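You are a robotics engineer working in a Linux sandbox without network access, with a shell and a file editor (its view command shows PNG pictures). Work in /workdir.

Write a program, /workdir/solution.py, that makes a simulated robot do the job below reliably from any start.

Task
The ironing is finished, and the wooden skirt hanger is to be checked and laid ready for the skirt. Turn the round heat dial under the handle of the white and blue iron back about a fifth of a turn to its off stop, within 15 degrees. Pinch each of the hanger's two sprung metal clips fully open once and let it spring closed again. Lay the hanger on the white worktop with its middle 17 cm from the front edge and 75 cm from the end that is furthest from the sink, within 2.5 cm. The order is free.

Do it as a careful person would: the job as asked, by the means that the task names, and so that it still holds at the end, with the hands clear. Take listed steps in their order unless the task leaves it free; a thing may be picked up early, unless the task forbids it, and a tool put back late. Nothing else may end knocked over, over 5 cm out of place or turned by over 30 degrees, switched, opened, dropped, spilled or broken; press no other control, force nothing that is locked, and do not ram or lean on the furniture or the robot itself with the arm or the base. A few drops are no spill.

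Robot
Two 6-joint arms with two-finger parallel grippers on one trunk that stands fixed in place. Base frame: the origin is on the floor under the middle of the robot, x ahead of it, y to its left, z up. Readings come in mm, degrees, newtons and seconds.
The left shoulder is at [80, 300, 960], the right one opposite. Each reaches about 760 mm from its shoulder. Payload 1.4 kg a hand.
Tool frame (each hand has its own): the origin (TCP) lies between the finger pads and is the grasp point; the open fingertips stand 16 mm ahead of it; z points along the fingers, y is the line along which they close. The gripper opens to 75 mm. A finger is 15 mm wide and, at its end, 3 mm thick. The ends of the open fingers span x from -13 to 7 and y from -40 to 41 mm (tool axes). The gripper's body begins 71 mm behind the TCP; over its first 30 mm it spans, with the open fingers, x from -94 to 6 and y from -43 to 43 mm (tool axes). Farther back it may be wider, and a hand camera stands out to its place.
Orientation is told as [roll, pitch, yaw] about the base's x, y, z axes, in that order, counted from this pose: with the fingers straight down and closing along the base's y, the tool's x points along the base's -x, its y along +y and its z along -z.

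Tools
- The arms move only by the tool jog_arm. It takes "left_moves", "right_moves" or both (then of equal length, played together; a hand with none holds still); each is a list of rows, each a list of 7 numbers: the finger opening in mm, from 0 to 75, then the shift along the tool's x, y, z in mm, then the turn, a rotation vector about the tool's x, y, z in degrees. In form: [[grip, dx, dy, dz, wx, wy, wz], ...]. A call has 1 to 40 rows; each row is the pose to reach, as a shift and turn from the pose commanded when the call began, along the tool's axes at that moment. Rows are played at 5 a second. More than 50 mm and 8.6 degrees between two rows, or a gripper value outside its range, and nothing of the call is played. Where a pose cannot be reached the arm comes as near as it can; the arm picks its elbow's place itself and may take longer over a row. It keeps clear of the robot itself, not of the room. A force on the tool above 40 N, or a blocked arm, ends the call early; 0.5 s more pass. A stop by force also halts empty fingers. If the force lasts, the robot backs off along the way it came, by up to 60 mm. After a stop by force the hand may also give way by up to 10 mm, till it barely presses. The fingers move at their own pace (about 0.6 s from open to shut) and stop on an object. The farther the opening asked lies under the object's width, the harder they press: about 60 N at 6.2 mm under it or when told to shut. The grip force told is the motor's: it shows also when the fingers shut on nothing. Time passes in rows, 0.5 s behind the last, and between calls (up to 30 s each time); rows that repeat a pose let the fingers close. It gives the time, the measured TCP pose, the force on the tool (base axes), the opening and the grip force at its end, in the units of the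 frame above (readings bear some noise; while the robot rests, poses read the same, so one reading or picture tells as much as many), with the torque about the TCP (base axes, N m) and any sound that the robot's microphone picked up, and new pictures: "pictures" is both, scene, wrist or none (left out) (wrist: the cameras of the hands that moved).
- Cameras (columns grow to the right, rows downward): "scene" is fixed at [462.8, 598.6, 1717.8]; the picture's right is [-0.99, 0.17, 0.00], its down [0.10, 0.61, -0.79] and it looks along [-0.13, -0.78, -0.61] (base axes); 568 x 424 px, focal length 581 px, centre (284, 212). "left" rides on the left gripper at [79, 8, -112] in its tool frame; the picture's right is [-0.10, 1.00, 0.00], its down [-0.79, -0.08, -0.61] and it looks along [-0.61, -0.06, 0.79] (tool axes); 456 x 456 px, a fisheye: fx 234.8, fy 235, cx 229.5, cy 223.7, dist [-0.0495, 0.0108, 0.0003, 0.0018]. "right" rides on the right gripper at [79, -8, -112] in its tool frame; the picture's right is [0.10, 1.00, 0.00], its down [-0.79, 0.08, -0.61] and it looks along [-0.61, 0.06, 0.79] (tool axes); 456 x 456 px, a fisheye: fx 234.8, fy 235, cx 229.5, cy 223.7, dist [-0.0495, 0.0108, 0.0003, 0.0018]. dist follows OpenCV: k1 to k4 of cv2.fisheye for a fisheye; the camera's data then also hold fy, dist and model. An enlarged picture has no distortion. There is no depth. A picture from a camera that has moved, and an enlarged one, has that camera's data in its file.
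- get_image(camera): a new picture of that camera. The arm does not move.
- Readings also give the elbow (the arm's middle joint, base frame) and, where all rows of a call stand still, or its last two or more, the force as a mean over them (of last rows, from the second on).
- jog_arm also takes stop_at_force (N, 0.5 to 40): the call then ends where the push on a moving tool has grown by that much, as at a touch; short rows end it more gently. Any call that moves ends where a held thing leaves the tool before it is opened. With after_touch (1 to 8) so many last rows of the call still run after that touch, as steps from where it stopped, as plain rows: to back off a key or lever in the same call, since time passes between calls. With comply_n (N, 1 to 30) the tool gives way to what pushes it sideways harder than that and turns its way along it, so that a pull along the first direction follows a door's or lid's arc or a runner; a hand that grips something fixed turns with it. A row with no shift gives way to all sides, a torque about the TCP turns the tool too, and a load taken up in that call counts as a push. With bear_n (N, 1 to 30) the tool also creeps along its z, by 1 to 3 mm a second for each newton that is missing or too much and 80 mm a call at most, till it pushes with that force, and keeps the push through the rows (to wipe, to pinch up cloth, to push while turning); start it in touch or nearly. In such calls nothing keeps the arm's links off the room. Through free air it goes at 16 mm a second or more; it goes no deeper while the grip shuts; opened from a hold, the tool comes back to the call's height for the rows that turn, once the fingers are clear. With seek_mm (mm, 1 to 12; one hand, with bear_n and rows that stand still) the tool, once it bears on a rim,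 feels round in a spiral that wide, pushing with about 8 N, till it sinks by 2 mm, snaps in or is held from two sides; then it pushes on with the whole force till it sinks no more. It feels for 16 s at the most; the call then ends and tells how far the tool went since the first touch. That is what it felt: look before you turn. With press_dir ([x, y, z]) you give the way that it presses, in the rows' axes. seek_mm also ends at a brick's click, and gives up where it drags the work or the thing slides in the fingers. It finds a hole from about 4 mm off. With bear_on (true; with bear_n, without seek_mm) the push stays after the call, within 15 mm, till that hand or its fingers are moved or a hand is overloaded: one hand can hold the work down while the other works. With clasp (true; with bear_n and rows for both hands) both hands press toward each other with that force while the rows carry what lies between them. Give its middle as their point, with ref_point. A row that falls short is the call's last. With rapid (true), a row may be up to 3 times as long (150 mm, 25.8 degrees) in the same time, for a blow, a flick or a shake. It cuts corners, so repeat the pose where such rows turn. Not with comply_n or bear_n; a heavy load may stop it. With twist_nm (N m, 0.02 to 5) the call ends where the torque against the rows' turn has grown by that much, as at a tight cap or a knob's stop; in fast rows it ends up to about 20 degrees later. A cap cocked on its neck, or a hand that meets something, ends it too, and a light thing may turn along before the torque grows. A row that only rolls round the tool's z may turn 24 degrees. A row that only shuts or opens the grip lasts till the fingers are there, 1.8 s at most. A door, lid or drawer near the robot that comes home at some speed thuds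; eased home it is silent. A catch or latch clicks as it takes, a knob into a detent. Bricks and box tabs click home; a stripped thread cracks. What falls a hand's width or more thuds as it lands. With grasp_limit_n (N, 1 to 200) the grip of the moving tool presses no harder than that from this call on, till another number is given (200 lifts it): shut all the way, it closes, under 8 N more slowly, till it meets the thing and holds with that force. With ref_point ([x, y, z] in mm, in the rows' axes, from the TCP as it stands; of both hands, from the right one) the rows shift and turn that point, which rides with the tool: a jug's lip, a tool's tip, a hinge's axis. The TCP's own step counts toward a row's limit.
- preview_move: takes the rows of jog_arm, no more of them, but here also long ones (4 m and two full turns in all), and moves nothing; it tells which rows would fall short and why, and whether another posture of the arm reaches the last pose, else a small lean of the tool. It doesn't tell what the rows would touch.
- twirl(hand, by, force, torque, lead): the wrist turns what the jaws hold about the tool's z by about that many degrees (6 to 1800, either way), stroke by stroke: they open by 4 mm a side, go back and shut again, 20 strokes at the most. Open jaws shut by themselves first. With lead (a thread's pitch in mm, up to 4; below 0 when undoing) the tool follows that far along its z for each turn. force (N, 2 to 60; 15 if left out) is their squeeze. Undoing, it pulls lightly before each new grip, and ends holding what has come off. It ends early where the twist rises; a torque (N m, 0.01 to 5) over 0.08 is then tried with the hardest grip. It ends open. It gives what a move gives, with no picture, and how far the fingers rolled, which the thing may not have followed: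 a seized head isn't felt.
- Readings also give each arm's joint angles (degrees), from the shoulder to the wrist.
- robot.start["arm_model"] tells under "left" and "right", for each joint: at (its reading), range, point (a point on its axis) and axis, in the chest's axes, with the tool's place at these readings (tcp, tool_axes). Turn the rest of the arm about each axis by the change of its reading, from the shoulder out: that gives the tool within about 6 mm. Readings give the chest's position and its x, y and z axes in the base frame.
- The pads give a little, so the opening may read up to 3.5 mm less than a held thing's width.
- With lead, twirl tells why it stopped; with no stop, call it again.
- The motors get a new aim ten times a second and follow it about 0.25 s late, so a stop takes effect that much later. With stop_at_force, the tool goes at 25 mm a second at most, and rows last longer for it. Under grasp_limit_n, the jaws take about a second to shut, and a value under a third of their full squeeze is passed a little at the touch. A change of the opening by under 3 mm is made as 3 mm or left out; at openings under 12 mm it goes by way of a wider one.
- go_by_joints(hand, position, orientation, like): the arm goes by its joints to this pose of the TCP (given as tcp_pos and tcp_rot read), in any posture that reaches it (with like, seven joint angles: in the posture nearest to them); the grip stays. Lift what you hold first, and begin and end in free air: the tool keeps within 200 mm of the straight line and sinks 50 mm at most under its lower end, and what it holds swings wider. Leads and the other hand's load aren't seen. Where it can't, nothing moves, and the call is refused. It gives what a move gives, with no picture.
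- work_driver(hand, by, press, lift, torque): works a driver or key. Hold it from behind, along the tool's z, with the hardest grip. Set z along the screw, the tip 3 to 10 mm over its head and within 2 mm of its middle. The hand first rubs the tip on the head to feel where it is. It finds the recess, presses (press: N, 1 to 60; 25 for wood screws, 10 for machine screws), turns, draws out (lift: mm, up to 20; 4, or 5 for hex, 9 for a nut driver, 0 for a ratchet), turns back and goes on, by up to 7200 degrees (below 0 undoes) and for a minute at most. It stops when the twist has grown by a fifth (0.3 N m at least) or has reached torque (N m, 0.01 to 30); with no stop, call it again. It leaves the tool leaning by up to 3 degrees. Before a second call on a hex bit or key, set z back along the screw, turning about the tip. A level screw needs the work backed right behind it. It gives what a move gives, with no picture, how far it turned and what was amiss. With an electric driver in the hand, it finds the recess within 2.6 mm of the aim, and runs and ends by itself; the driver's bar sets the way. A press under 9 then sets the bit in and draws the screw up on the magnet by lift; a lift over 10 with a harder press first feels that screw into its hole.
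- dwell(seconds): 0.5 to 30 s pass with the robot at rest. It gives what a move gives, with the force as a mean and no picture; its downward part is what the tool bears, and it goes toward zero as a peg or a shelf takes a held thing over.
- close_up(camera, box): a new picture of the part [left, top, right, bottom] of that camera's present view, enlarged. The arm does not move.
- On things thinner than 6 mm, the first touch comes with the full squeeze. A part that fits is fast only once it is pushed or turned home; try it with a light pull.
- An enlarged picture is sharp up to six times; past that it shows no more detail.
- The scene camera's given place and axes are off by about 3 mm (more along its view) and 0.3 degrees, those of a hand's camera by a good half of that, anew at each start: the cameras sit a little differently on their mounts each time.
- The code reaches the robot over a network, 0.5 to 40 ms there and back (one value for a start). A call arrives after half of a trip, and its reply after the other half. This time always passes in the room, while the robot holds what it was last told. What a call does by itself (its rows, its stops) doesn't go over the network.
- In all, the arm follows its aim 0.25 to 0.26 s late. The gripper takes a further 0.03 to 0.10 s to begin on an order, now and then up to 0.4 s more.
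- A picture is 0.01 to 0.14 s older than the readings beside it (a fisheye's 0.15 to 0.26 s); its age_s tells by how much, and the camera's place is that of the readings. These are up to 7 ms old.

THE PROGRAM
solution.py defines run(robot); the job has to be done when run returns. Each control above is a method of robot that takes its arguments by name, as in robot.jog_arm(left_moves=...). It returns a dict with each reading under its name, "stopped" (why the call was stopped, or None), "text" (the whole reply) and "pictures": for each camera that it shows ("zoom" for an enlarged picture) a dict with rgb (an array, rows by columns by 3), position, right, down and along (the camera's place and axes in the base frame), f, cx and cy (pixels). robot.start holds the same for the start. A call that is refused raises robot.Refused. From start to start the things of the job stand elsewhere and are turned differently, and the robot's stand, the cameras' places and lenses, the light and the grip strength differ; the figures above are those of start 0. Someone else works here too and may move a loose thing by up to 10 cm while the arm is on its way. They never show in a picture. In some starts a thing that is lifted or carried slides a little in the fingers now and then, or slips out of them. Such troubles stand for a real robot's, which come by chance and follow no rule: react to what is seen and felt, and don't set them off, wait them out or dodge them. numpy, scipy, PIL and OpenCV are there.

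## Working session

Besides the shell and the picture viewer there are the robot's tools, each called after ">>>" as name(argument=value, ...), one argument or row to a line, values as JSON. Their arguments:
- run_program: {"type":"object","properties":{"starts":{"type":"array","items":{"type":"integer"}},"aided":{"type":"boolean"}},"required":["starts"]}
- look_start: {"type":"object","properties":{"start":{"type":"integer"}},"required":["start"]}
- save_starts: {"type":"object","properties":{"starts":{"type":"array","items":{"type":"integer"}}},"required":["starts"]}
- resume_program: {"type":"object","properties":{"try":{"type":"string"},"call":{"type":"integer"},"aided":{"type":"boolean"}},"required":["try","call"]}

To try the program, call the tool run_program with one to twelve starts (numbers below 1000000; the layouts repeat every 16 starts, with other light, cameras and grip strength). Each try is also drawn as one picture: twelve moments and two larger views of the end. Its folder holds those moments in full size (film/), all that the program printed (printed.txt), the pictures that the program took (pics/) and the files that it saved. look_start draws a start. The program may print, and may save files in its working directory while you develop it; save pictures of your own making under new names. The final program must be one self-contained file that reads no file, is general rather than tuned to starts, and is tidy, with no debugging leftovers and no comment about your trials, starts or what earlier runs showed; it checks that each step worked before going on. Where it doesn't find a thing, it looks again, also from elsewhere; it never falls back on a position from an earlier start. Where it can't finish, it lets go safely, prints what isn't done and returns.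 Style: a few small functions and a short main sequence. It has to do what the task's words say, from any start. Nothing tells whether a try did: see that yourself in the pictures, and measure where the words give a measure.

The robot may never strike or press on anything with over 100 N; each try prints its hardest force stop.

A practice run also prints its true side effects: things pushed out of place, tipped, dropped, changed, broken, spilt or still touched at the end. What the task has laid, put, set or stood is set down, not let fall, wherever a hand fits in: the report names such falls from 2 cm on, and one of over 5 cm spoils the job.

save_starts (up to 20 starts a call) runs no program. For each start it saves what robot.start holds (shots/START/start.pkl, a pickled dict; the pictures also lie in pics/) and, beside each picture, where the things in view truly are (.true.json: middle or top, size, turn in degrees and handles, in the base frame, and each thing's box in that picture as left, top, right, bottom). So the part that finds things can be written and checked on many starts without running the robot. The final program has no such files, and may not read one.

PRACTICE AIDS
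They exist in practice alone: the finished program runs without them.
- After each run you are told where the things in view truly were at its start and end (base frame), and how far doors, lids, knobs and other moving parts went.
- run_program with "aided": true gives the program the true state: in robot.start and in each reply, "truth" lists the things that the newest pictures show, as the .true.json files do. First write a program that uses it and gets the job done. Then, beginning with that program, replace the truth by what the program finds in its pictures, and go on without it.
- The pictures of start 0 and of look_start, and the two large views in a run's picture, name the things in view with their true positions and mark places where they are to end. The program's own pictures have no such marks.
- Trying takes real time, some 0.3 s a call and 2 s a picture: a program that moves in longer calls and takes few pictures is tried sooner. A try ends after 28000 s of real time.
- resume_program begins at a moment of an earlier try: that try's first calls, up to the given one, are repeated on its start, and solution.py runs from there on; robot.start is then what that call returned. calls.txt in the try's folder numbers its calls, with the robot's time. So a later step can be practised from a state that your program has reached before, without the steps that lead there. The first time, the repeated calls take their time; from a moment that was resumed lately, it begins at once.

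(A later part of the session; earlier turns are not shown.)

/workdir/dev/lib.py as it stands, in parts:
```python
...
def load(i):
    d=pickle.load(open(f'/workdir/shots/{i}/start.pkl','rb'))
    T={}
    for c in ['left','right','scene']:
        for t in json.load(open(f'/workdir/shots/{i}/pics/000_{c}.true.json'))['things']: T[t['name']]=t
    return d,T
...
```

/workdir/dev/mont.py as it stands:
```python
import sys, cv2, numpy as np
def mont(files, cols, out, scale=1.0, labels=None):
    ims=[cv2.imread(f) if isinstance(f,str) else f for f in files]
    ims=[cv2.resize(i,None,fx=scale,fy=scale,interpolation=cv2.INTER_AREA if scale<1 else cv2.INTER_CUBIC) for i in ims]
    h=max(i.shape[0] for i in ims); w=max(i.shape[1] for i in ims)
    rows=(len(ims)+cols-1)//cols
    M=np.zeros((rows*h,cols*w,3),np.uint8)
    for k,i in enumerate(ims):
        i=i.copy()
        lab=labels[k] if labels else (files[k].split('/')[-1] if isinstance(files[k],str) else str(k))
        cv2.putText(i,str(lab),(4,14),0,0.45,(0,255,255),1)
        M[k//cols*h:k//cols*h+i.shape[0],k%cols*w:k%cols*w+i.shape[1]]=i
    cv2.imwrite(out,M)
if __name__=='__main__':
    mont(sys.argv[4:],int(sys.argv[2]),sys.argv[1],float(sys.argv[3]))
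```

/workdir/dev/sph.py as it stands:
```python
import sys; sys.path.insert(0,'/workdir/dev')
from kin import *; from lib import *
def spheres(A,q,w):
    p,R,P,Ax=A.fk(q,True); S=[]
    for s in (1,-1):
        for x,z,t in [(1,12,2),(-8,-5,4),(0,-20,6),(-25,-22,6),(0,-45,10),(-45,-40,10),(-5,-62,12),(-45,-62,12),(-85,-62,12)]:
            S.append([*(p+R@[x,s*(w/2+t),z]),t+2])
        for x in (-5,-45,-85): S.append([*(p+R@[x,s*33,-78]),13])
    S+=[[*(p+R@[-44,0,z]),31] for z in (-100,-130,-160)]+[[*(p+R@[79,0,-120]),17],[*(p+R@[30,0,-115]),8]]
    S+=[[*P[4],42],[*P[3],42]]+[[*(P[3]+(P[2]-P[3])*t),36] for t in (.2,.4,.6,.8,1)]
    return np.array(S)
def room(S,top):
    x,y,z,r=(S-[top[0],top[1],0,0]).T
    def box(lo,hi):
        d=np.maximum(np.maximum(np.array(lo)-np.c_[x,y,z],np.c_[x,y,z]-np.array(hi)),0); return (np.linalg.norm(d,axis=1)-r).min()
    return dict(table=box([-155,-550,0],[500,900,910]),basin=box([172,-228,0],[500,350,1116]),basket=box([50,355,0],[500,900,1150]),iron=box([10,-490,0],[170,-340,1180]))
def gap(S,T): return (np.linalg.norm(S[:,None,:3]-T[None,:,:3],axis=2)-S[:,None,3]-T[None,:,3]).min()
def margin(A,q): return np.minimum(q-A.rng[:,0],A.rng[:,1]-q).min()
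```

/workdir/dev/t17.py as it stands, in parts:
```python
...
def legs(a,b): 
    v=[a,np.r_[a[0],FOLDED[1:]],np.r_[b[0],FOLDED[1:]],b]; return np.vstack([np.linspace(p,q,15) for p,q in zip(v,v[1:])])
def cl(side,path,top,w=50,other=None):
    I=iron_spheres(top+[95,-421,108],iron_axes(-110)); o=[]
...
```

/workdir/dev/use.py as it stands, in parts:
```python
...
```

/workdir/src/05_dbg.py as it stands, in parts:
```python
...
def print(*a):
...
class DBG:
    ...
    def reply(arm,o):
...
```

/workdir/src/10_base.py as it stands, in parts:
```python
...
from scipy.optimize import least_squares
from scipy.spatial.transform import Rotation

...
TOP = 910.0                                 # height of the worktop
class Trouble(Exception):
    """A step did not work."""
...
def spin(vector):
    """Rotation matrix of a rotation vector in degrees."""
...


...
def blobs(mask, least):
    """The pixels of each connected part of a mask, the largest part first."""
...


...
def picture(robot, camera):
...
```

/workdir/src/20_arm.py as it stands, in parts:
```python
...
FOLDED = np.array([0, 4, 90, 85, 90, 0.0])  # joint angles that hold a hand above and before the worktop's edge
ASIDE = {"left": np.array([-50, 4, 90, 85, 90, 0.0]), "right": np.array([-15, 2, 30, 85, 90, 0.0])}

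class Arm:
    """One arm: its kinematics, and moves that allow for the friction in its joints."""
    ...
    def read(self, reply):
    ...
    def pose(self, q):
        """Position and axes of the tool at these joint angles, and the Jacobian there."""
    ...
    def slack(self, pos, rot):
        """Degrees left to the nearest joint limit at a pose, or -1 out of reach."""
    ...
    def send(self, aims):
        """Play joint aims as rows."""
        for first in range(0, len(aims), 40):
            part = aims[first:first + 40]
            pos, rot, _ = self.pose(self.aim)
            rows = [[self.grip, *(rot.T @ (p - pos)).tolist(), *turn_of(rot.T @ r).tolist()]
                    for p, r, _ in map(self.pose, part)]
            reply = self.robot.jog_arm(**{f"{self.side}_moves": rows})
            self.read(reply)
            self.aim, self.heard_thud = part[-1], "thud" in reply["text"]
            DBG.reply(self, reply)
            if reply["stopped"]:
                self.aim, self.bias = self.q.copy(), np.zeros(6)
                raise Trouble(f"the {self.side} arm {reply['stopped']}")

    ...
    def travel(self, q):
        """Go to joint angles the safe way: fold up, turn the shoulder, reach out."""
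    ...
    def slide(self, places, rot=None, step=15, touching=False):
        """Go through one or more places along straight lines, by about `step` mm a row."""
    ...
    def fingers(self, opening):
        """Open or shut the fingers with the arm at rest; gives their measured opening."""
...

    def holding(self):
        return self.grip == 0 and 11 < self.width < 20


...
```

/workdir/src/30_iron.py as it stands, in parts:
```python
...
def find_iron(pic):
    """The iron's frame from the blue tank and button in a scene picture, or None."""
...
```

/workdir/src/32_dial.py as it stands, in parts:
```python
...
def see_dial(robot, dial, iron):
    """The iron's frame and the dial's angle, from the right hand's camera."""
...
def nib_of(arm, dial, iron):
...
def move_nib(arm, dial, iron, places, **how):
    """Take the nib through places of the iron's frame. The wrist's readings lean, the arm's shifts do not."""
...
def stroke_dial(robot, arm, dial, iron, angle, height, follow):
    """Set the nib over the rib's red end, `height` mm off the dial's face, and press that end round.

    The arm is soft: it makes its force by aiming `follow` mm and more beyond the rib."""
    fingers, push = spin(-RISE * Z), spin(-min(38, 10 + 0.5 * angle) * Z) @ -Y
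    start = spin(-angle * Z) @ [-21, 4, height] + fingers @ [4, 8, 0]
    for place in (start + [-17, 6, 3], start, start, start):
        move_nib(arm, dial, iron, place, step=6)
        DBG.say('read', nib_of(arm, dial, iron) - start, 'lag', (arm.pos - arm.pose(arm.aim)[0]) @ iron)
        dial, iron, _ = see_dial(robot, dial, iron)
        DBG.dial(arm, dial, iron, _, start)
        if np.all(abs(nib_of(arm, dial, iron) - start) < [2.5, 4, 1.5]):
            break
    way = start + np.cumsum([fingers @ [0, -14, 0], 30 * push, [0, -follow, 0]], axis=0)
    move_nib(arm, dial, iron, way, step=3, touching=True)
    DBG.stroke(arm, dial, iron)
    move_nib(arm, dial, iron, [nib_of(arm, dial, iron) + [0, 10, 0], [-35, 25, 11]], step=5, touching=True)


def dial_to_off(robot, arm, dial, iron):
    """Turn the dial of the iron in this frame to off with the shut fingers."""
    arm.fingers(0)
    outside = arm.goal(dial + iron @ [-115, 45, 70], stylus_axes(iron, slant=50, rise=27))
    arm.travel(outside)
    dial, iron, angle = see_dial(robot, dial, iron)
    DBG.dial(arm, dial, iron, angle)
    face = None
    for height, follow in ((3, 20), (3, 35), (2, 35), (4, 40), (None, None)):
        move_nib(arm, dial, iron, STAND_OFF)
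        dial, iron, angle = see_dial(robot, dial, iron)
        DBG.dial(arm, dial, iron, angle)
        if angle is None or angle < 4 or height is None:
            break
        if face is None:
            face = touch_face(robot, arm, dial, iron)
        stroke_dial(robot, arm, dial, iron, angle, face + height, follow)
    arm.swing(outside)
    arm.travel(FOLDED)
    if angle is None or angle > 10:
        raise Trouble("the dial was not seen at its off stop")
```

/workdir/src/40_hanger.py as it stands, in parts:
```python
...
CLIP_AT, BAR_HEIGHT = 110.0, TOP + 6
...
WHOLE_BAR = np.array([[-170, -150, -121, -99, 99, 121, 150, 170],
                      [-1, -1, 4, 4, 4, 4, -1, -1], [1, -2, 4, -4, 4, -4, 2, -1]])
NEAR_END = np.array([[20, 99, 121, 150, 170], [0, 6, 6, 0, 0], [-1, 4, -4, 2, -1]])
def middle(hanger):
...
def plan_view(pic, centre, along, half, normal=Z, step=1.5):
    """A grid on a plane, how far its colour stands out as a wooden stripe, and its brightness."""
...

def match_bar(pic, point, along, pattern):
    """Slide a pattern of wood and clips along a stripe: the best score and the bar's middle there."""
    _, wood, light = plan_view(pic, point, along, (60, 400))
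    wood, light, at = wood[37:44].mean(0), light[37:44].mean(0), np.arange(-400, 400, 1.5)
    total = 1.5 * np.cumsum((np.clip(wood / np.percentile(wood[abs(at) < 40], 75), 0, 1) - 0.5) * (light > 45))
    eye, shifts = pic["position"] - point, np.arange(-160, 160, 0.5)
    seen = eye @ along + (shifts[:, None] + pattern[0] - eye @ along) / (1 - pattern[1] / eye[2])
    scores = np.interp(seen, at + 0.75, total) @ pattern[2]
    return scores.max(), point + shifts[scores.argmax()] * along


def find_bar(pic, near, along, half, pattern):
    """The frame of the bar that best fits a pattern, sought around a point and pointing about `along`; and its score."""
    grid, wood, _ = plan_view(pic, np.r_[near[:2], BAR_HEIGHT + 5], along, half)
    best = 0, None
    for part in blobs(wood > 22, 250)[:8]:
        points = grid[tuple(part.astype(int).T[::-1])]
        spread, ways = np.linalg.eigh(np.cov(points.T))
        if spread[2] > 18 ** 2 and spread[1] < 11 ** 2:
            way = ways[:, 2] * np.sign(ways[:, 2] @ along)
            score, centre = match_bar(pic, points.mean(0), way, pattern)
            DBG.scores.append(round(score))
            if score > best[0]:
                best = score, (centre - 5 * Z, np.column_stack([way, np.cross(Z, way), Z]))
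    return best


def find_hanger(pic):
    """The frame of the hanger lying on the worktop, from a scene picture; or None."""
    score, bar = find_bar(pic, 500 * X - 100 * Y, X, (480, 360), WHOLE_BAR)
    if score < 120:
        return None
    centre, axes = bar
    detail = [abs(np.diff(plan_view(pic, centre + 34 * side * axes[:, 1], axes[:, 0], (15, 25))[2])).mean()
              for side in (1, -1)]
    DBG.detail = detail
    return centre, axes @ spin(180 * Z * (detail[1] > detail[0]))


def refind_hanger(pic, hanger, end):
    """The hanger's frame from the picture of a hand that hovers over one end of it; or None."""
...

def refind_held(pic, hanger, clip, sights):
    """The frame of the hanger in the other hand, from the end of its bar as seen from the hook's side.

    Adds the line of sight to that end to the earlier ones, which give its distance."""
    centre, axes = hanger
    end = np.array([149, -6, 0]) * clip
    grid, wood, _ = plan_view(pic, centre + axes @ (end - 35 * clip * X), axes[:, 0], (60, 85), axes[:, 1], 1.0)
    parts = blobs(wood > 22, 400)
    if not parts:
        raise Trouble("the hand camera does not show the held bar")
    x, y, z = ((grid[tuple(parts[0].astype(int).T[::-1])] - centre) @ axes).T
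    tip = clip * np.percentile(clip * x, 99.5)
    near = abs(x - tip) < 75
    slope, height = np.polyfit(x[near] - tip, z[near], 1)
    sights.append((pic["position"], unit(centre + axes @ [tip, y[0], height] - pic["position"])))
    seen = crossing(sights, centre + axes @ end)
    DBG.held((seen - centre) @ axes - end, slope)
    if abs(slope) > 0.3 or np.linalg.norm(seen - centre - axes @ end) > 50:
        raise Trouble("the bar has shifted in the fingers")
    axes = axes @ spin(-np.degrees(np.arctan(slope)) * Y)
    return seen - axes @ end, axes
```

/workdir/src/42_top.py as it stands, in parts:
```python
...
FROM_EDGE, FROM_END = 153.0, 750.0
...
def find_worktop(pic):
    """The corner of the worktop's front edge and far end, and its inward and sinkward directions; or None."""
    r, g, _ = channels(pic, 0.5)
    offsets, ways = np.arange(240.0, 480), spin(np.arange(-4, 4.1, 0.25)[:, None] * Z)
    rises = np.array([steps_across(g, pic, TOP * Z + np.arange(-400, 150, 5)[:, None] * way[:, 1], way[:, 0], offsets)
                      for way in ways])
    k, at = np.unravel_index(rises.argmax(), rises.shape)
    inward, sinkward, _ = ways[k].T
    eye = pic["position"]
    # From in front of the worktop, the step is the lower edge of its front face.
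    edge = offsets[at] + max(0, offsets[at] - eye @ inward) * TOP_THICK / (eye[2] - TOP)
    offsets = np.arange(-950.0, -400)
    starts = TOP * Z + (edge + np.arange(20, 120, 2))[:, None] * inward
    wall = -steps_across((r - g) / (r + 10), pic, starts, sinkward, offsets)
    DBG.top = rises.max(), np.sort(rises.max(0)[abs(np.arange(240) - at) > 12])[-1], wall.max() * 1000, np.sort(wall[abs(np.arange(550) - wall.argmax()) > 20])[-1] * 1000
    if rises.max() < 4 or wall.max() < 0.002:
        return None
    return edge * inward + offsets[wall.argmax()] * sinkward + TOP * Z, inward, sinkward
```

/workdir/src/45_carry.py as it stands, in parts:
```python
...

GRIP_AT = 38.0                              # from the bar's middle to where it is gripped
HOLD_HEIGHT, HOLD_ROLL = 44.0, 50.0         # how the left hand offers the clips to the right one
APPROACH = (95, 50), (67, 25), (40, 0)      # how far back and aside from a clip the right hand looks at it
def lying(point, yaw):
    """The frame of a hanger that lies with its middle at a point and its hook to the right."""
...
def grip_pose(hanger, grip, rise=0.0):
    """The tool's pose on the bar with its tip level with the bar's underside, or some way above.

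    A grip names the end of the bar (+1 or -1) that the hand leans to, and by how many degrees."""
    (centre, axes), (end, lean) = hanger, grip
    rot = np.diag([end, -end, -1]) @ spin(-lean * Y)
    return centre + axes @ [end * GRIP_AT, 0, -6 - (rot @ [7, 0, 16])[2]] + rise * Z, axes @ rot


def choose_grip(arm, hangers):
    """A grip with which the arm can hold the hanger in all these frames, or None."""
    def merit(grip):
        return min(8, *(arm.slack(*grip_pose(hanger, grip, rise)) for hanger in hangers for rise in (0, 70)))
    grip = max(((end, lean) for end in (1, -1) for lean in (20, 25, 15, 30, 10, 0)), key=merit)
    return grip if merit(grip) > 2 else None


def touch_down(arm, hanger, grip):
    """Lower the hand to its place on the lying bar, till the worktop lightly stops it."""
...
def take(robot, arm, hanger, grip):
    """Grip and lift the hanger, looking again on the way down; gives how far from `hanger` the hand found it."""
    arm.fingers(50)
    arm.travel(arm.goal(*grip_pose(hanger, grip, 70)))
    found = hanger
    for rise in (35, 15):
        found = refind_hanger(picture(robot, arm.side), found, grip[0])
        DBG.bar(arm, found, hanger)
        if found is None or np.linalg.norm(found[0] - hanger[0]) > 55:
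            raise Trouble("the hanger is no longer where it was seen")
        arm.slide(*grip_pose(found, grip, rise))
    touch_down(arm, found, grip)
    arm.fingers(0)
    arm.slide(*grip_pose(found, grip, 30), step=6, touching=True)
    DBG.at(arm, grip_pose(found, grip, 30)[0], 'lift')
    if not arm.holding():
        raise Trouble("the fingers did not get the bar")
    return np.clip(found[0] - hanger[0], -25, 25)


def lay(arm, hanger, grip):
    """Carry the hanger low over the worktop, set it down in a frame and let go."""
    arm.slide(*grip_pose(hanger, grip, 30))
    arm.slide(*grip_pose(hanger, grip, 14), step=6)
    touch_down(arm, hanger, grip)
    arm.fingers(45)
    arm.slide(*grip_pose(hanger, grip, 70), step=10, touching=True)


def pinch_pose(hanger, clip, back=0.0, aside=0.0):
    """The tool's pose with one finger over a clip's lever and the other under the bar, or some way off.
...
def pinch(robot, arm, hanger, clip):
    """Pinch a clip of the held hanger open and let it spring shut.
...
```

View /workdir/dev/m.png

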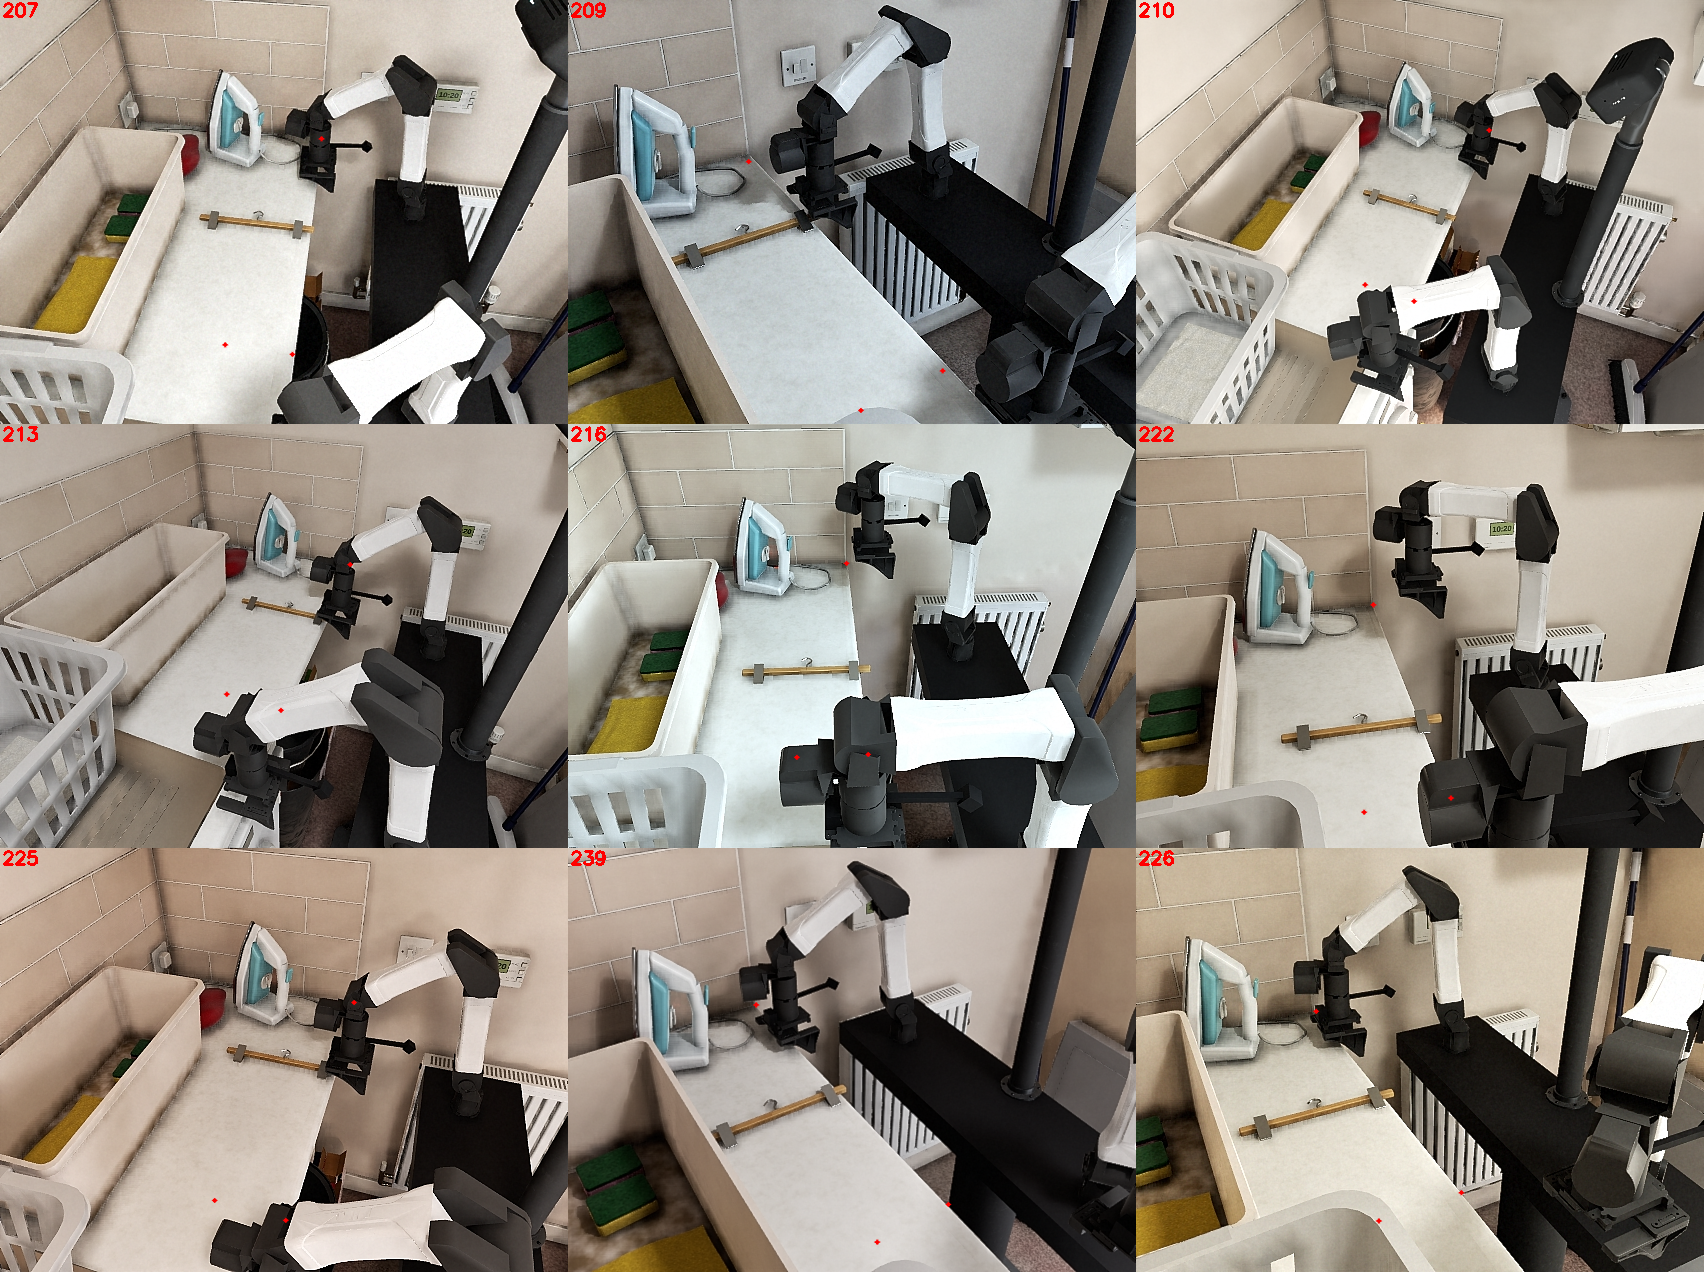

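```bash
cd /workdir && cp -r src keep/src023 && python3 - <<'E'
import re
def sub(f,a,b):
    s=open(f).read(); assert s.count(a)==1,(f,a,s.count(a)); open(f,'w').write(s.replace(a,b))
sub('src/10_base.py','from scipy.spatial','from scipy.signal import find_peaks\nfrom scipy.spatial')
# arm
sub('src/20_arm.py','''            if reply["stopped"]:
                self.aim, self.bias = self.q.copy(), np.zeros(6)
                raise Trouble(f"the {self.side} arm {reply['stopped']}")''','''            if reply["stopped"] or "out of reach" in reply["text"]:
                self.aim, self.bias = self.q.copy(), np.zeros(6)
                raise Trouble(f"the {self.side} arm {reply['stopped'] or 'fell short'}")''')
sub('src/20_arm.py','''    def holding(self):
        return self.grip == 0 and 11 < self.width < 20
''','''    def holds_bar(self):
        return self.grip == 0 and 11 < self.fingers(0) < 20
''')
# dial
s=open('src/32_dial.py').read()
a=s.index('    for place in (start + [-17'); b=s.index('    way = start + np.cumsum')
s=s[:a]+'''    move_nib(arm, dial, iron, start + [-17, 6, 3], step=6)
    dial, iron, _ = see_dial(robot, dial, iron)
    DBG.dial(arm, dial, iron, _, start)
    for _ in range(3):
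        move_nib(arm, dial, iron, start, step=6)
        DBG.say('read', nib_of(arm, dial, iron) - start, 'lag', (arm.pos - arm.pose(arm.aim)[0]) @ iron)
        if np.all(abs(nib_of(arm, dial, iron) - start) < [2.5, 4, 1.5]):
            break
'''+s[b:]
s=s.replace('((3, 20), (3, 35), (2, 35), (4, 40), (None, None))','((2.3, 20), (1.5, 35), (2.5, 35), (3.5, 40), (None, None))')
open('src/32_dial.py','w').write(s)
# hanger
s=open('src/40_hanger.py').read()
a=s.index('def match_bar'); b=s.index('def refind_held')
s=s[:a]+'''def match_bar(pic, point, along, pattern):
    """Slide a pattern of wood and clips along a stripe: the best score (0 if it is no sharp peak) and its place."""
    _, wood, light = plan_view(pic, point, along, (60, 400))
    wood, light, at = wood[37:44].mean(0), light[37:44].mean(0), np.arange(-400, 400, 1.5)
    total = 1.5 * np.cumsum((np.clip(wood / np.percentile(wood[abs(at) < 40], 75), 0, 1) - 0.5) * (light > 45))
    eye, shifts = pic["position"] - point, np.arange(-160, 160, 0.5)
    seen = eye @ along + (shifts[:, None] + pattern[0] - eye @ along) / (1 - pattern[1] / eye[2])
    scores = np.interp(seen, at + 0.75, total) @ pattern[2]
    shift = shifts[scores.argmax()]
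    sharp = scores.max() - scores[abs(shifts - shift) > 10].max() > 5
    DBG.scores.append((round(scores.max()), round(scores.max() - scores[abs(shifts - shift) > 10].max())))
    return scores.max() * sharp, point + shift * along


def find_bars(pic, near, along, half, pattern):
    """Score and frame of each wooden stripe around a point, pointing about `along`; the best first."""
    grid, wood, _ = plan_view(pic, np.r_[near[:2], BAR_HEIGHT + 5], along, half)
    bars = []
    for part in blobs(wood > 22, 250)[:8]:
        points = grid[tuple(part.astype(int).T[::-1])]
        spread, ways = np.linalg.eigh(np.cov(points.T))
        if spread[2] > 18 ** 2 and spread[1] < 11 ** 2:
            way = ways[:, 2] * np.sign(ways[:, 2] @ along)
            score, centre = match_bar(pic, points.mean(0), way, pattern)
            bars.append((score, centre - 5 * Z, np.column_stack([way, np.cross(Z, way), Z])))
    return sorted(bars, key=lambda bar: -bar[0])


def find_hanger(pic, goal):
    """The frame of the hanger lying on the worktop, or None. Laid at its goal, a part of it is enough."""
    for score, centre, axes in find_bars(pic, 500 * X - 50 * Y, -X, (480, 360), WHOLE_BAR):
        if score > 60 and np.linalg.norm(centre - goal[0]) < 50 and axes[:, 0] @ goal[1][:, 0] > 0.97:
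            return centre, axes
        if score > 120:
            left, right = (plan_view(pic, centre + side * axes[:, 1], axes[:, 0], (15, 25))[2] for side in (34, -34))
            hook_on_right = abs(np.diff(right)).mean() > abs(np.diff(left)).mean()
            DBG.detail = abs(np.diff(right)).mean(), abs(np.diff(left)).mean()
            return centre, axes @ spin(180 * hook_on_right * Z)
    return None


def refind_hanger(pic, hanger, end, within):
    """The hanger's frame from the picture of a hand that hovers over one end of it."""
    centre, axes = hanger
    for score, seen, ways in find_bars(pic, centre + 55 * end * axes[:, 0], end * axes[:, 0], (75, 75), NEAR_END):
        if score > 40 and np.linalg.norm(seen - centre) < within:
            return seen, ways * [end, end, 1]
    raise Trouble("the hanger is no longer where it was seen")


'''+s[b:]
open('src/40_hanger.py','w').write(s)
sub('src/42_top.py','''    k, at = np.unravel_index(rises.argmax(), rises.shape)
    inward, sinkward, _ = ways[k].T
''','''    edges, _ = find_peaks(rises.max(0), height=max(3, 0.5 * rises.max()), distance=20)
    if len(edges) == 0:
        return None
    at = edges[-1]                          # any others belong to things before the worktop
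    inward, sinkward, _ = ways[rises[:, at].argmax()].T
''')
sub('src/42_top.py','rises.max() < 4 or wall.max()','wall.max()')
# carry
s=open('src/45_carry.py').read()
s=s.replace('''GRIP_AT = 38.0                              # from the bar's middle to where it is gripped
''','''# A grip: the end of the bar that the hand leans to, by how many degrees, and how far from the middle it grips.
GRIPS = [(end, lean, 38) for end in (1, -1) for lean in (20, 25, 15, 30, 10, 0)]
LONG_GRIPS = [(end, lean, 72) for end in (1, -1) for lean in (30, 38)]
''')
s=s.replace('''or some way above.

    A grip names the end of the bar (+1 or -1) that the hand leans to, and by how many degrees."""
    (centre, axes), (end, lean) = hanger, grip''','''or some way above."""
    (centre, axes), (end, lean, at) = hanger, grip''').replace('end * GRIP_AT','end * at')
s=s.replace('def choose_grip(arm, hangers):','def choose_grip(arm, hangers, grips=GRIPS):')
s=s.replace('max(((end, lean) for end in (1, -1) for lean in (20, 25, 15, 30, 10, 0)), key=merit)','max(grips, key=merit)')
a=s.index('    for rise in (35, 15):'); b=s.index('def lay(')
s=s[:a]+'''    for rise, within in ((35, 55), (15, 12)):
        found = refind_hanger(picture(robot, arm.side), found, grip[0], within)
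        DBG.bar(arm, found, hanger)
        arm.slide(*grip_pose(found, grip, rise))
    touch_down(arm, found, grip)
    arm.fingers(0)
    if not arm.holds_bar():
        raise Trouble("the fingers did not get the bar")
    arm.slide(*grip_pose(found, grip, 30), step=6, touching=True)
    DBG.at(arm, grip_pose(found, grip, 30)[0], 'lift')
    return np.clip(found[0] - hanger[0], -25, 25)


'''+s[b:]
s=s.replace('''    arm.slide(*grip_pose(hanger, grip, 14), step=6)
''','''    if not arm.holds_bar():
        raise Trouble("the hanger has slipped out of the fingers")
    arm.slide(*grip_pose(hanger, grip, 14), step=6)
''')
open('src/45_carry.py','w').write(s)
E
cat > src/50_job.py <<'E'


# ----------------------------------------------------------------- the job

class Job:
    """The three steps. Each may be begun anew after trouble, and goes on from what it then sees."""

    def __init__(self, robot):
        self.robot, self.left, self.right = robot, Arm(robot, "left"), Arm(robot, "right")
        self.worktop, self.clips = None, [-1, 1]

    def views(self, from_hands):
        """Pictures of the worktop: from the scene camera with the arms ever farther aside, then from each hand."""
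        for arm in (self.left, self.right):
            arm.travel(ASIDE[arm.side])
            yield "scene", picture(self.robot, "scene")
        for arm, y in ((self.left, 120), (self.right, -260)) if from_hands else ():
            arm.travel(arm.goal(np.array([400, y, TOP + 190]), np.diag([-1, 1, -1]) @ spin(-15 * Y)))
            pic = picture(self.robot, arm.side)
            arm.travel(ASIDE[arm.side])
            yield arm.side, pic

    def look_for(self, name, finder, *known, from_hands=True):
        """What a finder finds first, and the camera that showed it."""
        for camera, pic in self.views(from_hands):
            found = finder(pic, *known)
            if found is not None:
                return found, camera
        raise Trouble(f"the {name} was not found")

    def on_worktop(self, from_edge, from_end):
        """The point of the worktop at these distances from its front edge and its far end."""
        if self.worktop is None:
            self.right.travel(ASIDE["right"])
            self.worktop, _ = self.look_for("worktop", find_worktop, from_hands=False)
            DBG.worktop(self.worktop)
        corner, inward, sinkward = self.worktop
        return corner + from_edge * inward + from_end * sinkward

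    def goal(self):
        """The hanger's frame in its place, with the bar in line with the left arm."""
        point = self.on_worktop(FROM_EDGE, FROM_END)
        x, y, _ = point - self.left.points[0]
        return lying(point, np.degrees(np.arctan2(y, x)))

    def between_arms(self, yaw):
        """The hanger's frame where both arms reach it."""
        return lying([self.on_worktop(90, FROM_END)[0], -40], yaw)

    def see_hanger(self):
        return self.look_for("hanger", find_hanger, self.goal())

    def bring_near(self, hanger):
        """Lay the hanger between the arms, with whichever of them reaches it."""
        near = self.between_arms(-10)
        for grips in (GRIPS, LONG_GRIPS):
            for arm in (self.right, self.left):
                grip = choose_grip(arm, [hanger, near], grips)
                if grip is not None:
                    DBG.say('near', arm.side, hanger[0], hanger[1][:, 0], grip)
                    take(self.robot, arm, hanger, grip)
                    lay(arm, near, grip)
                    return arm.travel(FOLDED)
        raise Trouble("the hanger is out of reach")

    def fetch(self, hanger, camera, frames):
        """Get the hanger into the left hand, which is to bring it to these frames and to its goal.

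        Gives the grip, and the goal shifted by how far the arm's readings are off the scene camera's view."""
        centre, axes = goal = self.goal()
        for _ in range(3):
            grip = choose_grip(self.left, [hanger, goal, *frames])
            DBG.say('fetch', hanger[0], hanger[1][:, 0], grip, camera)
            if grip is not None:
                shift = take(self.robot, self.left, hanger, grip)
                return grip, (centre + shift * (camera == "scene"), axes)
            self.bring_near(hanger)
            hanger, camera = self.see_hanger()
        raise Trouble("the left hand does not reach the hanger")

    def turn_dial(self):
        (dial, iron), _ = self.look_for("iron", find_iron)
        dial_to_off(self.robot, self.right, dial, iron)

    def pinch_clips(self):
        """The left hand holds the hanger with its hook side raised, the right one pinches."""
        if not self.clips:
            return
        level = self.between_arms(-30)
        held = level[0] + HOLD_HEIGHT * Z, level[1] @ spin(HOLD_ROLL * X)
        grip, goal = self.fetch(*self.see_hanger(), [level, held])
        self.left.slide(*grip_pose(level, grip, 30))
        self.left.slide(*grip_pose(held, grip))
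        try:
            self.right.fingers(46)
            self.right.travel(self.right.goal(*pinch_pose(held, self.clips[0], *APPROACH[0])))
            while self.clips:
                pinch(self.robot, self.right, held, self.clips[0])
                self.clips.pop(0)
        finally:
            withdraw(self.right)
            if self.left.holds_bar():
                self.left.slide(*grip_pose(level, grip, 30))
                lay(self.left, goal, grip)

    def place_hanger(self):
        """Measure where the hanger lies, and lay it anew till that is its place. A hand's camera measures coarsely."""
        for limit in (6, 6, 10):
            hanger, camera = self.see_hanger()
            miss = np.linalg.norm(middle(hanger) - middle(self.goal()))
            DBG.say('miss %.1f' % miss, camera, middle(hanger) - middle(self.goal()), DBG.scores[-6:])
            if miss < (limit if camera == "scene" else 30):
                return
            grip, goal = self.fetch(hanger, camera, [])
            lay(self.left, goal, grip)
        raise Trouble("the hanger was not seen in its place")


def withdraw(arm):
    """Set down and let go of what the hand holds, draw it back along its fingers and fold the arm."""
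    with suppress(Trouble):
        if arm.holds_bar():
            arm.slide(np.r_[arm.pos[:2], TOP + 10], step=4, touching=True)
    with suppress(Trouble):
        if arm.width > arm.grip + 3:
            arm.fingers(max(46, min(75, arm.width + 15)))
        if arm.pos[2] < TOP + 190 and abs(arm.q - FOLDED)[1:].max() > 5:
            arm.slide(arm.pos - 50 * arm.rot[:, 2], touching=True)
    with suppress(Trouble):
        arm.travel(FOLDED)


def run(robot):
    job = Job(robot)
    steps = {"turn the iron's dial off": job.turn_dial,
             "pinch both clips": job.pinch_clips,
             "lay the hanger in its place": job.place_hanger}
    for name, step in steps.items():
        for _ in range(7):
            try:
                step()
                break
            except (Trouble, ValueError, robot.Refused) as trouble:
                print(f"Trouble in the step '{name}': {trouble}")
                withdraw(job.right)
                withdraw(job.left)
        else:
            print(f"NOT DONE: {name}")
E
cat > /tmp/a.py <<'E'
exec(open('/workdir/dev/use.py').read())
import glob,json
class R: pass
r=R(); r.start=lib.load(0)[0]; L=Arm(r,'left')
def goal_of(top):
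    gp=top+[2,200,0]; x,y,_=gp-L.points[0]; return lying(gp,np.degrees(np.arctan2(y,x)))
tops={s:np.array(lib.load(s)[1]['white worktop'].get('top') or lib.load(s)[1]['white worktop']['centre']) for s in range(16)}
for s in list(range(16))+list(range(200,240)):
    d,T=lib.load(s); p=d['pictures']['scene']; top=tops[s%16]
    DBG.scores.clear(); h=find_hanger(p,goal_of(top)); w=find_worktop(p)
    e=h and (middle(h)-T['skirt hanger']['centre'])[:2].round(); ew=w and (w[0]+141*w[1]+750*w[2]-top-[-10,200,0])[:2].round()
    print(s,sorted(DBG.scores)[-1],e,h and round(h[1][1,1],2),ew,end=' | ')
print()
for d in sorted(glob.glob('runs/02[023]_*')):
    top=tops[int(d.split('start')[1])%16]; o=[]
    for f in sorted(glob.glob(d+'/pics/*scene.png'))[-2:]:
        p=lib.pic(f); DBG.scores.clear(); h=find_hanger(p,goal_of(top)); o.append((sorted(DBG.scores)[-1],h and (middle(h)-top-[-10,200,0])[:2].round()))
    print(d,o)
E
python3 /tmp/a.py
```

```text
0 (178, 66) [ 2. -4.] -1.0 [-3. -7.] | 1 (157, 47) [  7. -14.] -1.0 [ -0. -19.] | 2 (156, 49) [-7.  3.] -1.0 None | 3 (180, 62) [ 5. -3.] -1.0 [  6. -13.] | 4 (176, 65) [-4. -0.] -1.0 [-6. -7.] | 5 (152, 50) [-3. -6.] -1.0 [ -7. -11.] | 6 (181, 68) [-1. -3.] -1.0 [ 0. -3.] | 7 (157, 47) [-6. -4.] -1.0 [ -6. -11.] | 8 (172, 59) [2. 3.] -1.0 [3. 6.] | 9 (181, 63) [4. 0.] -1.0 [3. 9.] | 10 (167, 60) [3. 0.] -1.0 [ 4. -2.] | 11 (177, 61) [-3.  5.] -1.0 [-3. 16.] | 12 (174, 64) [ 4. -6.] -1.0 [1. 1.] | 13 (170, 61) [ 4. -1.] -1.0 [ 2. -9.] | 14 (165, 58) [ 1. -1.] -1.0 [-3. -1.] | 15 (171, 64) [-6.  5.] -1.0 [-8. 15.] | 200 (176, 61) [1. 0.] -1.0 [2. 1.] | 201 (178, 61) [-3.  1.] -1.0 [-5.  3.] | 202 (175, 64) [5. 9.] -1.0 [ 4. 16.] | 203 (181, 67) [1. 0.] -1.0 [-2. -1.] | 204 (172, 61) [-5. -4.] -1.0 [-8. -8.] | 205 (179, 63) [ 4.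 -2.] -1.0 [4. 2.] | 206 (176, 65) [-3.  4.] -1.0 [-3.  1.] | 207 (167, 61) [ 1. -4.] -1.0 [ -3. -54.] | 208 (171, 61) [ 6. -9.] -1.0 [ 1. -8.] | 209 (131, 32) [-10. -22.] -1.0 [-11. -34.] | 210 (157, 53) [ 3. -4.] -1.0 None | 211 (161, 60) [5. 7.] -1.0 [ 1. 15.] | 212 (168, 61) [4. 8.] -1.0 [-0. 12.] | 213 (131, 38) [1. 4.] -1.0 [ -3. -16.] | 214 (184, 67) [6. 1.] -1.0 [4. 1.] | 215 (180, 71) [-1. 11.] -1.0 [-1. 14.] | 216 (168, 61) [2. 3.] -1.0 [-1. -2.] | 217 (177, 65) [ 5. -7.] -1.0 [ 5. -8.] | 218 (178, 68) [3. 1.] -1.0 [2. 4.] | 219 (164, 59) [1. 4.] -1.0 [-0. 10.] | 220 (174, 63) [ 6. -1.] -1.0 [2. 0.] | 221 (179, 63) [-4.  4.] -1.0 [-7. 12.] | 222 (178, 66) [2. 8.] -1.0 None | 223 (166, 62) [5. 1.] -1.0 [-1. -3.] | 224 (176, 57) [-5. -4.] -1.0 [-5.  4.] | 225 (155, 50) [-1.  6.] -1.0 [-10. 161.] | 226 (178, 63) [3. 1.] -1.0 [1. 2.] | 227 (177, 62) [-0. -7.] -1.0 [ -4. -10.] | 228 (170, 63) [ 0. -4.] -1.0 [ -1. -10.] | 229 (129, 33) [ 5. 13.] -1.0 [ 1. 14.] | 230 (172, 60) [12.  6.] -1.0 [10.  7.] | 231 (164, 53) [ 5. 12.] -1.0 [ 5. 20.] | 232 (174, 65) [-2.  5.] -1.0 [2. 4.] | 233 (172, 63) [ 0. -1.] -1.0 [-0. -2.] | 234 (178, 63) [5. 6.] -1.0 [5. 7.] | 235 (172, 58) [-3.  4.] -1.0 [-1.  0.] | 236 (176, 65) [ 1. -9.] -1.0 [ -1. -10.] | 237 (177, 60) [-4.  3.] -1.0 [-4.  0.] | 238 (177, 65) [3. 9.] -1.0 [ 3. 15.] | 239 (159, 53) [3. 0.] -1.0 [2. 6.] | 
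runs/020_start0 [((125, 26), array([24., -7.])), ((137, 40), array([16., -9.]))]
runs/020_start15 [((180, 66), array([ -60., -235.])), ((152, 57), array([ 7., 11.]))]
runs/020_start2 [((136, 24), array([ 6., -7.])), ((141, 30), array([11.,  4.]))]
runs/020_start4 [((160, 58), array([ -44., -133.])), ((170, 62), array([  6., -10.]))]
runs/022_start35 [((162, 53), array([  2., -91.])), ((160, 48), array([ 14., -13.]))]
runs/022_start37 [((172, 66), array([21., -4.])), ((173, 68), array([19., -1.]))]
runs/022_start38 [((183, 62), array([-50., -82.])), ((171, 63), array([19., 17.]))]
runs/022_start39 [((167, 65), array([ 16., -11.])), ((166, 65), array([11., -7.]))]
runs/022_start40 [((165, 63), array([25., 46.])), ((169, 60), array([  7., -13.]))]
runs/022_start41 [((181, 64), array([  -3., -153.])), ((166, 61), array([10., 12.]))]
runs/023_start42 [((171, 60), array([ 19., -14.])), ((175, 65), array([ 16., -10.]))]
runs/023_start43 [((175, 68), array([14., -4.])), ((176, 68), array([ 9., -1.]))]
runs/023_start44 [((80, 16), array([29.,  7.])), ((80, 15), array([29.,  7.]))]
runs/023_start45 [((180, 63), array([ -47., -142.])), ((174, 64), array([19., -9.]))]
runs/023_start46 [((167, 58), array([12., -4.])), ((171, 61), array([ 9., -0.]))]
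```

```bash
cd /workdir && cat > /tmp/a.py <<'E'
__name__='x'; exec(open('/workdir/dev/t17.py').read())
print(L.range.T)
cams=[]
for s in list(range(16))+list(range(200,240)):
    d,T=lib.load(s); cams.append((s,d['pictures']['scene']['position'],np.array(T['white worktop'].get('top') or T['white worktop']['centre'])))
def hid(S,eye,P):
    w=P-eye; w/=np.linalg.norm(w,axis=1)[:,None]; c=S[:,:3]-eye
    dist=np.linalg.norm(np.cross(c[None],w[:,None]),axis=2)
    return (dist<S[:,3]+15).any(1).mean()
for q in ([-50,4,90,85,90,0],[-70,4,90,85,90,0],[-90,4,90,85,90,0],[-110,4,90,85,90,0],[-90,2,30,85,90,0]):
    S=sph.spheres(A['left'],np.array(q,float),75); o=[]
    for s,eye,top in cams:
        bar=top+[2,207,6]+np.linspace(-150,150,21)[:,None]*[.9,-.43,0]
        edge=np.c_[np.full(30,top[0]-148),np.linspace(-400,150,30),np.full(30,910)]
        a,b=hid(S,eye,bar),hid(S,eye,edge)
        if a>0 or b>0: o.append((s,round(a,2),round(b,2)))
    print(q,S[:,:3].min(0),S[:,:3].max(0),[(s,float(a),float(b)) for s,a,b in o])
E
python3 /tmp/a.py; python3 dev/mont.py dev/m.png 3 1 shots/2/pics/000_left.png runs/022_start35/pics/$(ls runs/022_start35/pics | grep scene.png | tail -1) shots/211/pics/000_scene.png
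```

```text
[[-148.  -88.    2.  -88.    2. -118.]
 [ 173.  118.  175.   88.  178.  118.]]
[-50, 4, 90, 85, 90, 0] [  84.5  329.5 1013.1] [ 310.6  585.5 1266.1] [(2, 0.24, 0.0)]
[-70, 4, 90, 85, 90, 0] [  72.9  336.2 1013.1] [ 219.6  628.1 1266.1] []
[-90, 4, 90, 85, 90, 0] [  10.3  338.5 1013.1] [ 109.3  631.2 1266.1] []
[-110, 4, 90, 85, 90, 0] [ -99.9  336.2 1013.1] [  46.7  628.2 1266.1] []
[-90, 2, 30, 85, 90, 0] [  10.3  329.3 1223.8] [ 109.3  612.6 1465. ] [(2, 0.29, 0.83)]
```

View /workdir/dev/m.png

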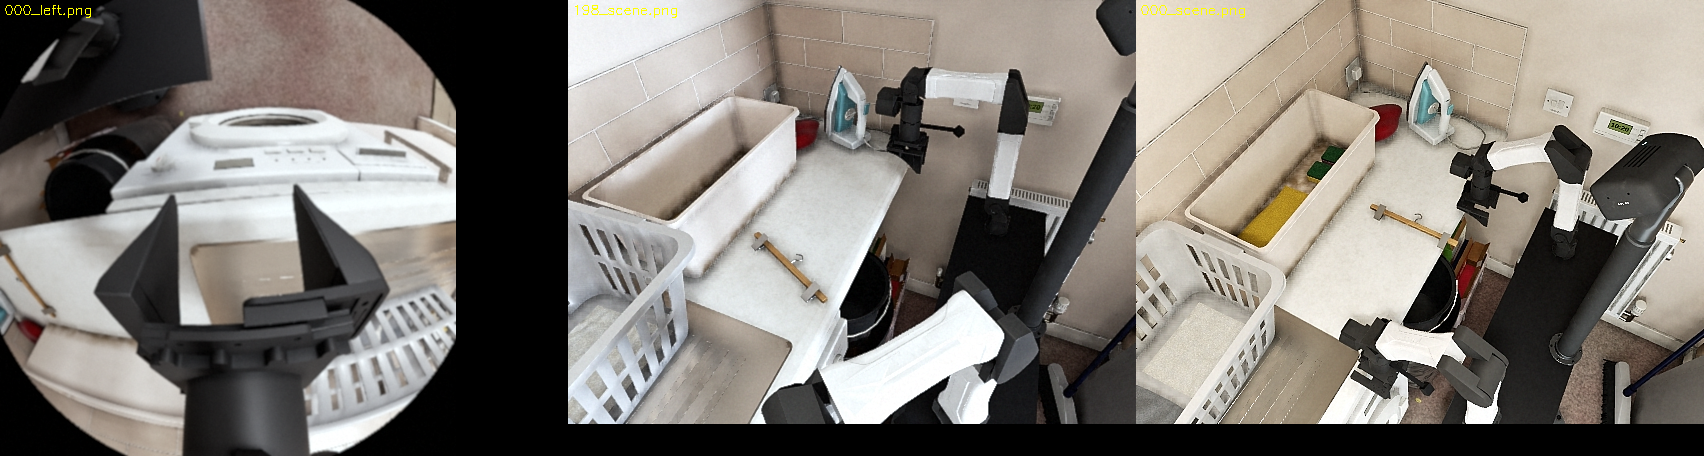

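```bash
cd /workdir && sed -i 's/"left": np.array(\[-50, 4/"left": np.array([-70, 4/' src/20_arm.py && python3 - <<'E'
s=open('src/50_job.py').read()
s=s.replace('(self.right, -260))','(self.right, -300))').replace('np.array([400, y, TOP + 190]), np.diag([-1, 1, -1]) @ spin(-15 * Y)','np.array([400, y, TOP + 280]), np.diag([-1, 1, -1]) @ spin(-20 * Y)')
open('src/50_job.py','w').write(s)
E
cat > /tmp/a.py <<'E'
__name__='x'; exec(open('/workdir/dev/t17.py').read())
for arm,y in ((L,120),(R,-300)):
    P=np.array([400, y, TOP + 280]), np.diag([-1, 1, -1]) @ spin(-20 * Y)
    q=arm.goal(*P); print(q,arm.slack(*P),P[1][:,2],[cl(arm.side,legs(ASIDE[arm.side],q),np.array([480,ty,910.]),75) for ty in (0,-200)])
E
python3 /tmp/a.py
cat > dev/run_views.py <<'E'
_run=run
def run(robot):
    job=Job(robot); goal=job.goal()
    for cam,pic in job.views(True):
        DBG.scores.clear(); h=find_hanger(pic,goal); i=find_iron(pic)
        print('VIEW',cam,DBG.scores,h and (middle(h),h[1][:,0]),i and (i[0],i[1][:,0]))
    robot.start.update(DBG.last)
    _run(robot)
E
grep -n "robot.start" src/*.py
```

```text
src/20_arm.py:13:        model, chest = robot.start["arm_model"][side], np.array(robot.start["chest position"])
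src/20_arm.py:18:        self.read(robot.start)Traceback (most recent call last):
  File "/tmp/a.py", line 4, in <module>
    q=arm.goal(*P); print(q,arm.slack(*P),P[1][:,2],[cl(arm.side,legs(ASIDE[arm.side],q),np.array([480,ty,910.]),75) for ty in (0,-200)])
  File "/workdir/src/20_arm.py", line 93, in goal
    raise Trouble(f"a pose is out of the {self.side} arm's reach")
x.Trouble: a pose is out of the left arm's reach
```

```bash
cd /workdir && cat > /tmp/a.py <<'E'
__name__='x'; exec(open('/workdir/dev/t17.py').read())
for z in (220,250,280,310):
  for x,lean in ((380,25),(400,25),(400,30),(420,30),(420,35)):
    o=[]
    for arm,y in ((L,120),(R,-300)):
        P=np.array([x, y, TOP + z]), np.diag([-1, 1, -1]) @ spin(-lean * Y)
        o.append(round(arm.slack(*P)))
    print(z,x,lean,o,P[1][:,2],end=' | ')
  print()
E
python3 /tmp/a.py
```

```text
220 380 25 [-1, 2] [ 0.4  0.  -0.9] | 220 400 25 [-1, 1] [ 0.4  0.  -0.9] | 220 400 30 [-1, 9] [ 0.5  0.  -0.9] | 220 420 30 [-1, 8] [ 0.5  0.  -0.9] | 220 420 35 [8, 16] [ 0.6  0.  -0.8] | 
250 380 25 [-1, -1] [ 0.4  0.  -0.9] | 250 400 25 [-1, -1] [ 0.4  0.  -0.9] | 250 400 30 [-1, -1] [ 0.5  0.  -0.9] | 250 420 30 [-1, -1] [ 0.5  0.  -0.9] | 250 420 35 [-1, 7] [ 0.6  0.  -0.8] | 
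280 380 25 [-1, -1] [ 0.4  0.  -0.9] | 280 400 25 [-1, -1] [ 0.4  0.  -0.9] | 280 400 30 [-1, -1] [ 0.5  0.  -0.9] | 280 420 30 [-1, -1] [ 0.5  0.  -0.9] | 280 420 35 [-1, -1] [ 0.6  0.  -0.8] | 
310 380 25 [-1, -1] [ 0.4  0.  -0.9] | 310 400 25 [-1, -1] [ 0.4  0.  -0.9] | 310 400 30 [-1, -1] [ 0.5  0.  -0.9] | 310 420 30 [-1, -1] [ 0.5  0.  -0.9] | 310 420 35 [-1, -1] [ 0.6  0.  -0.8] | 
```

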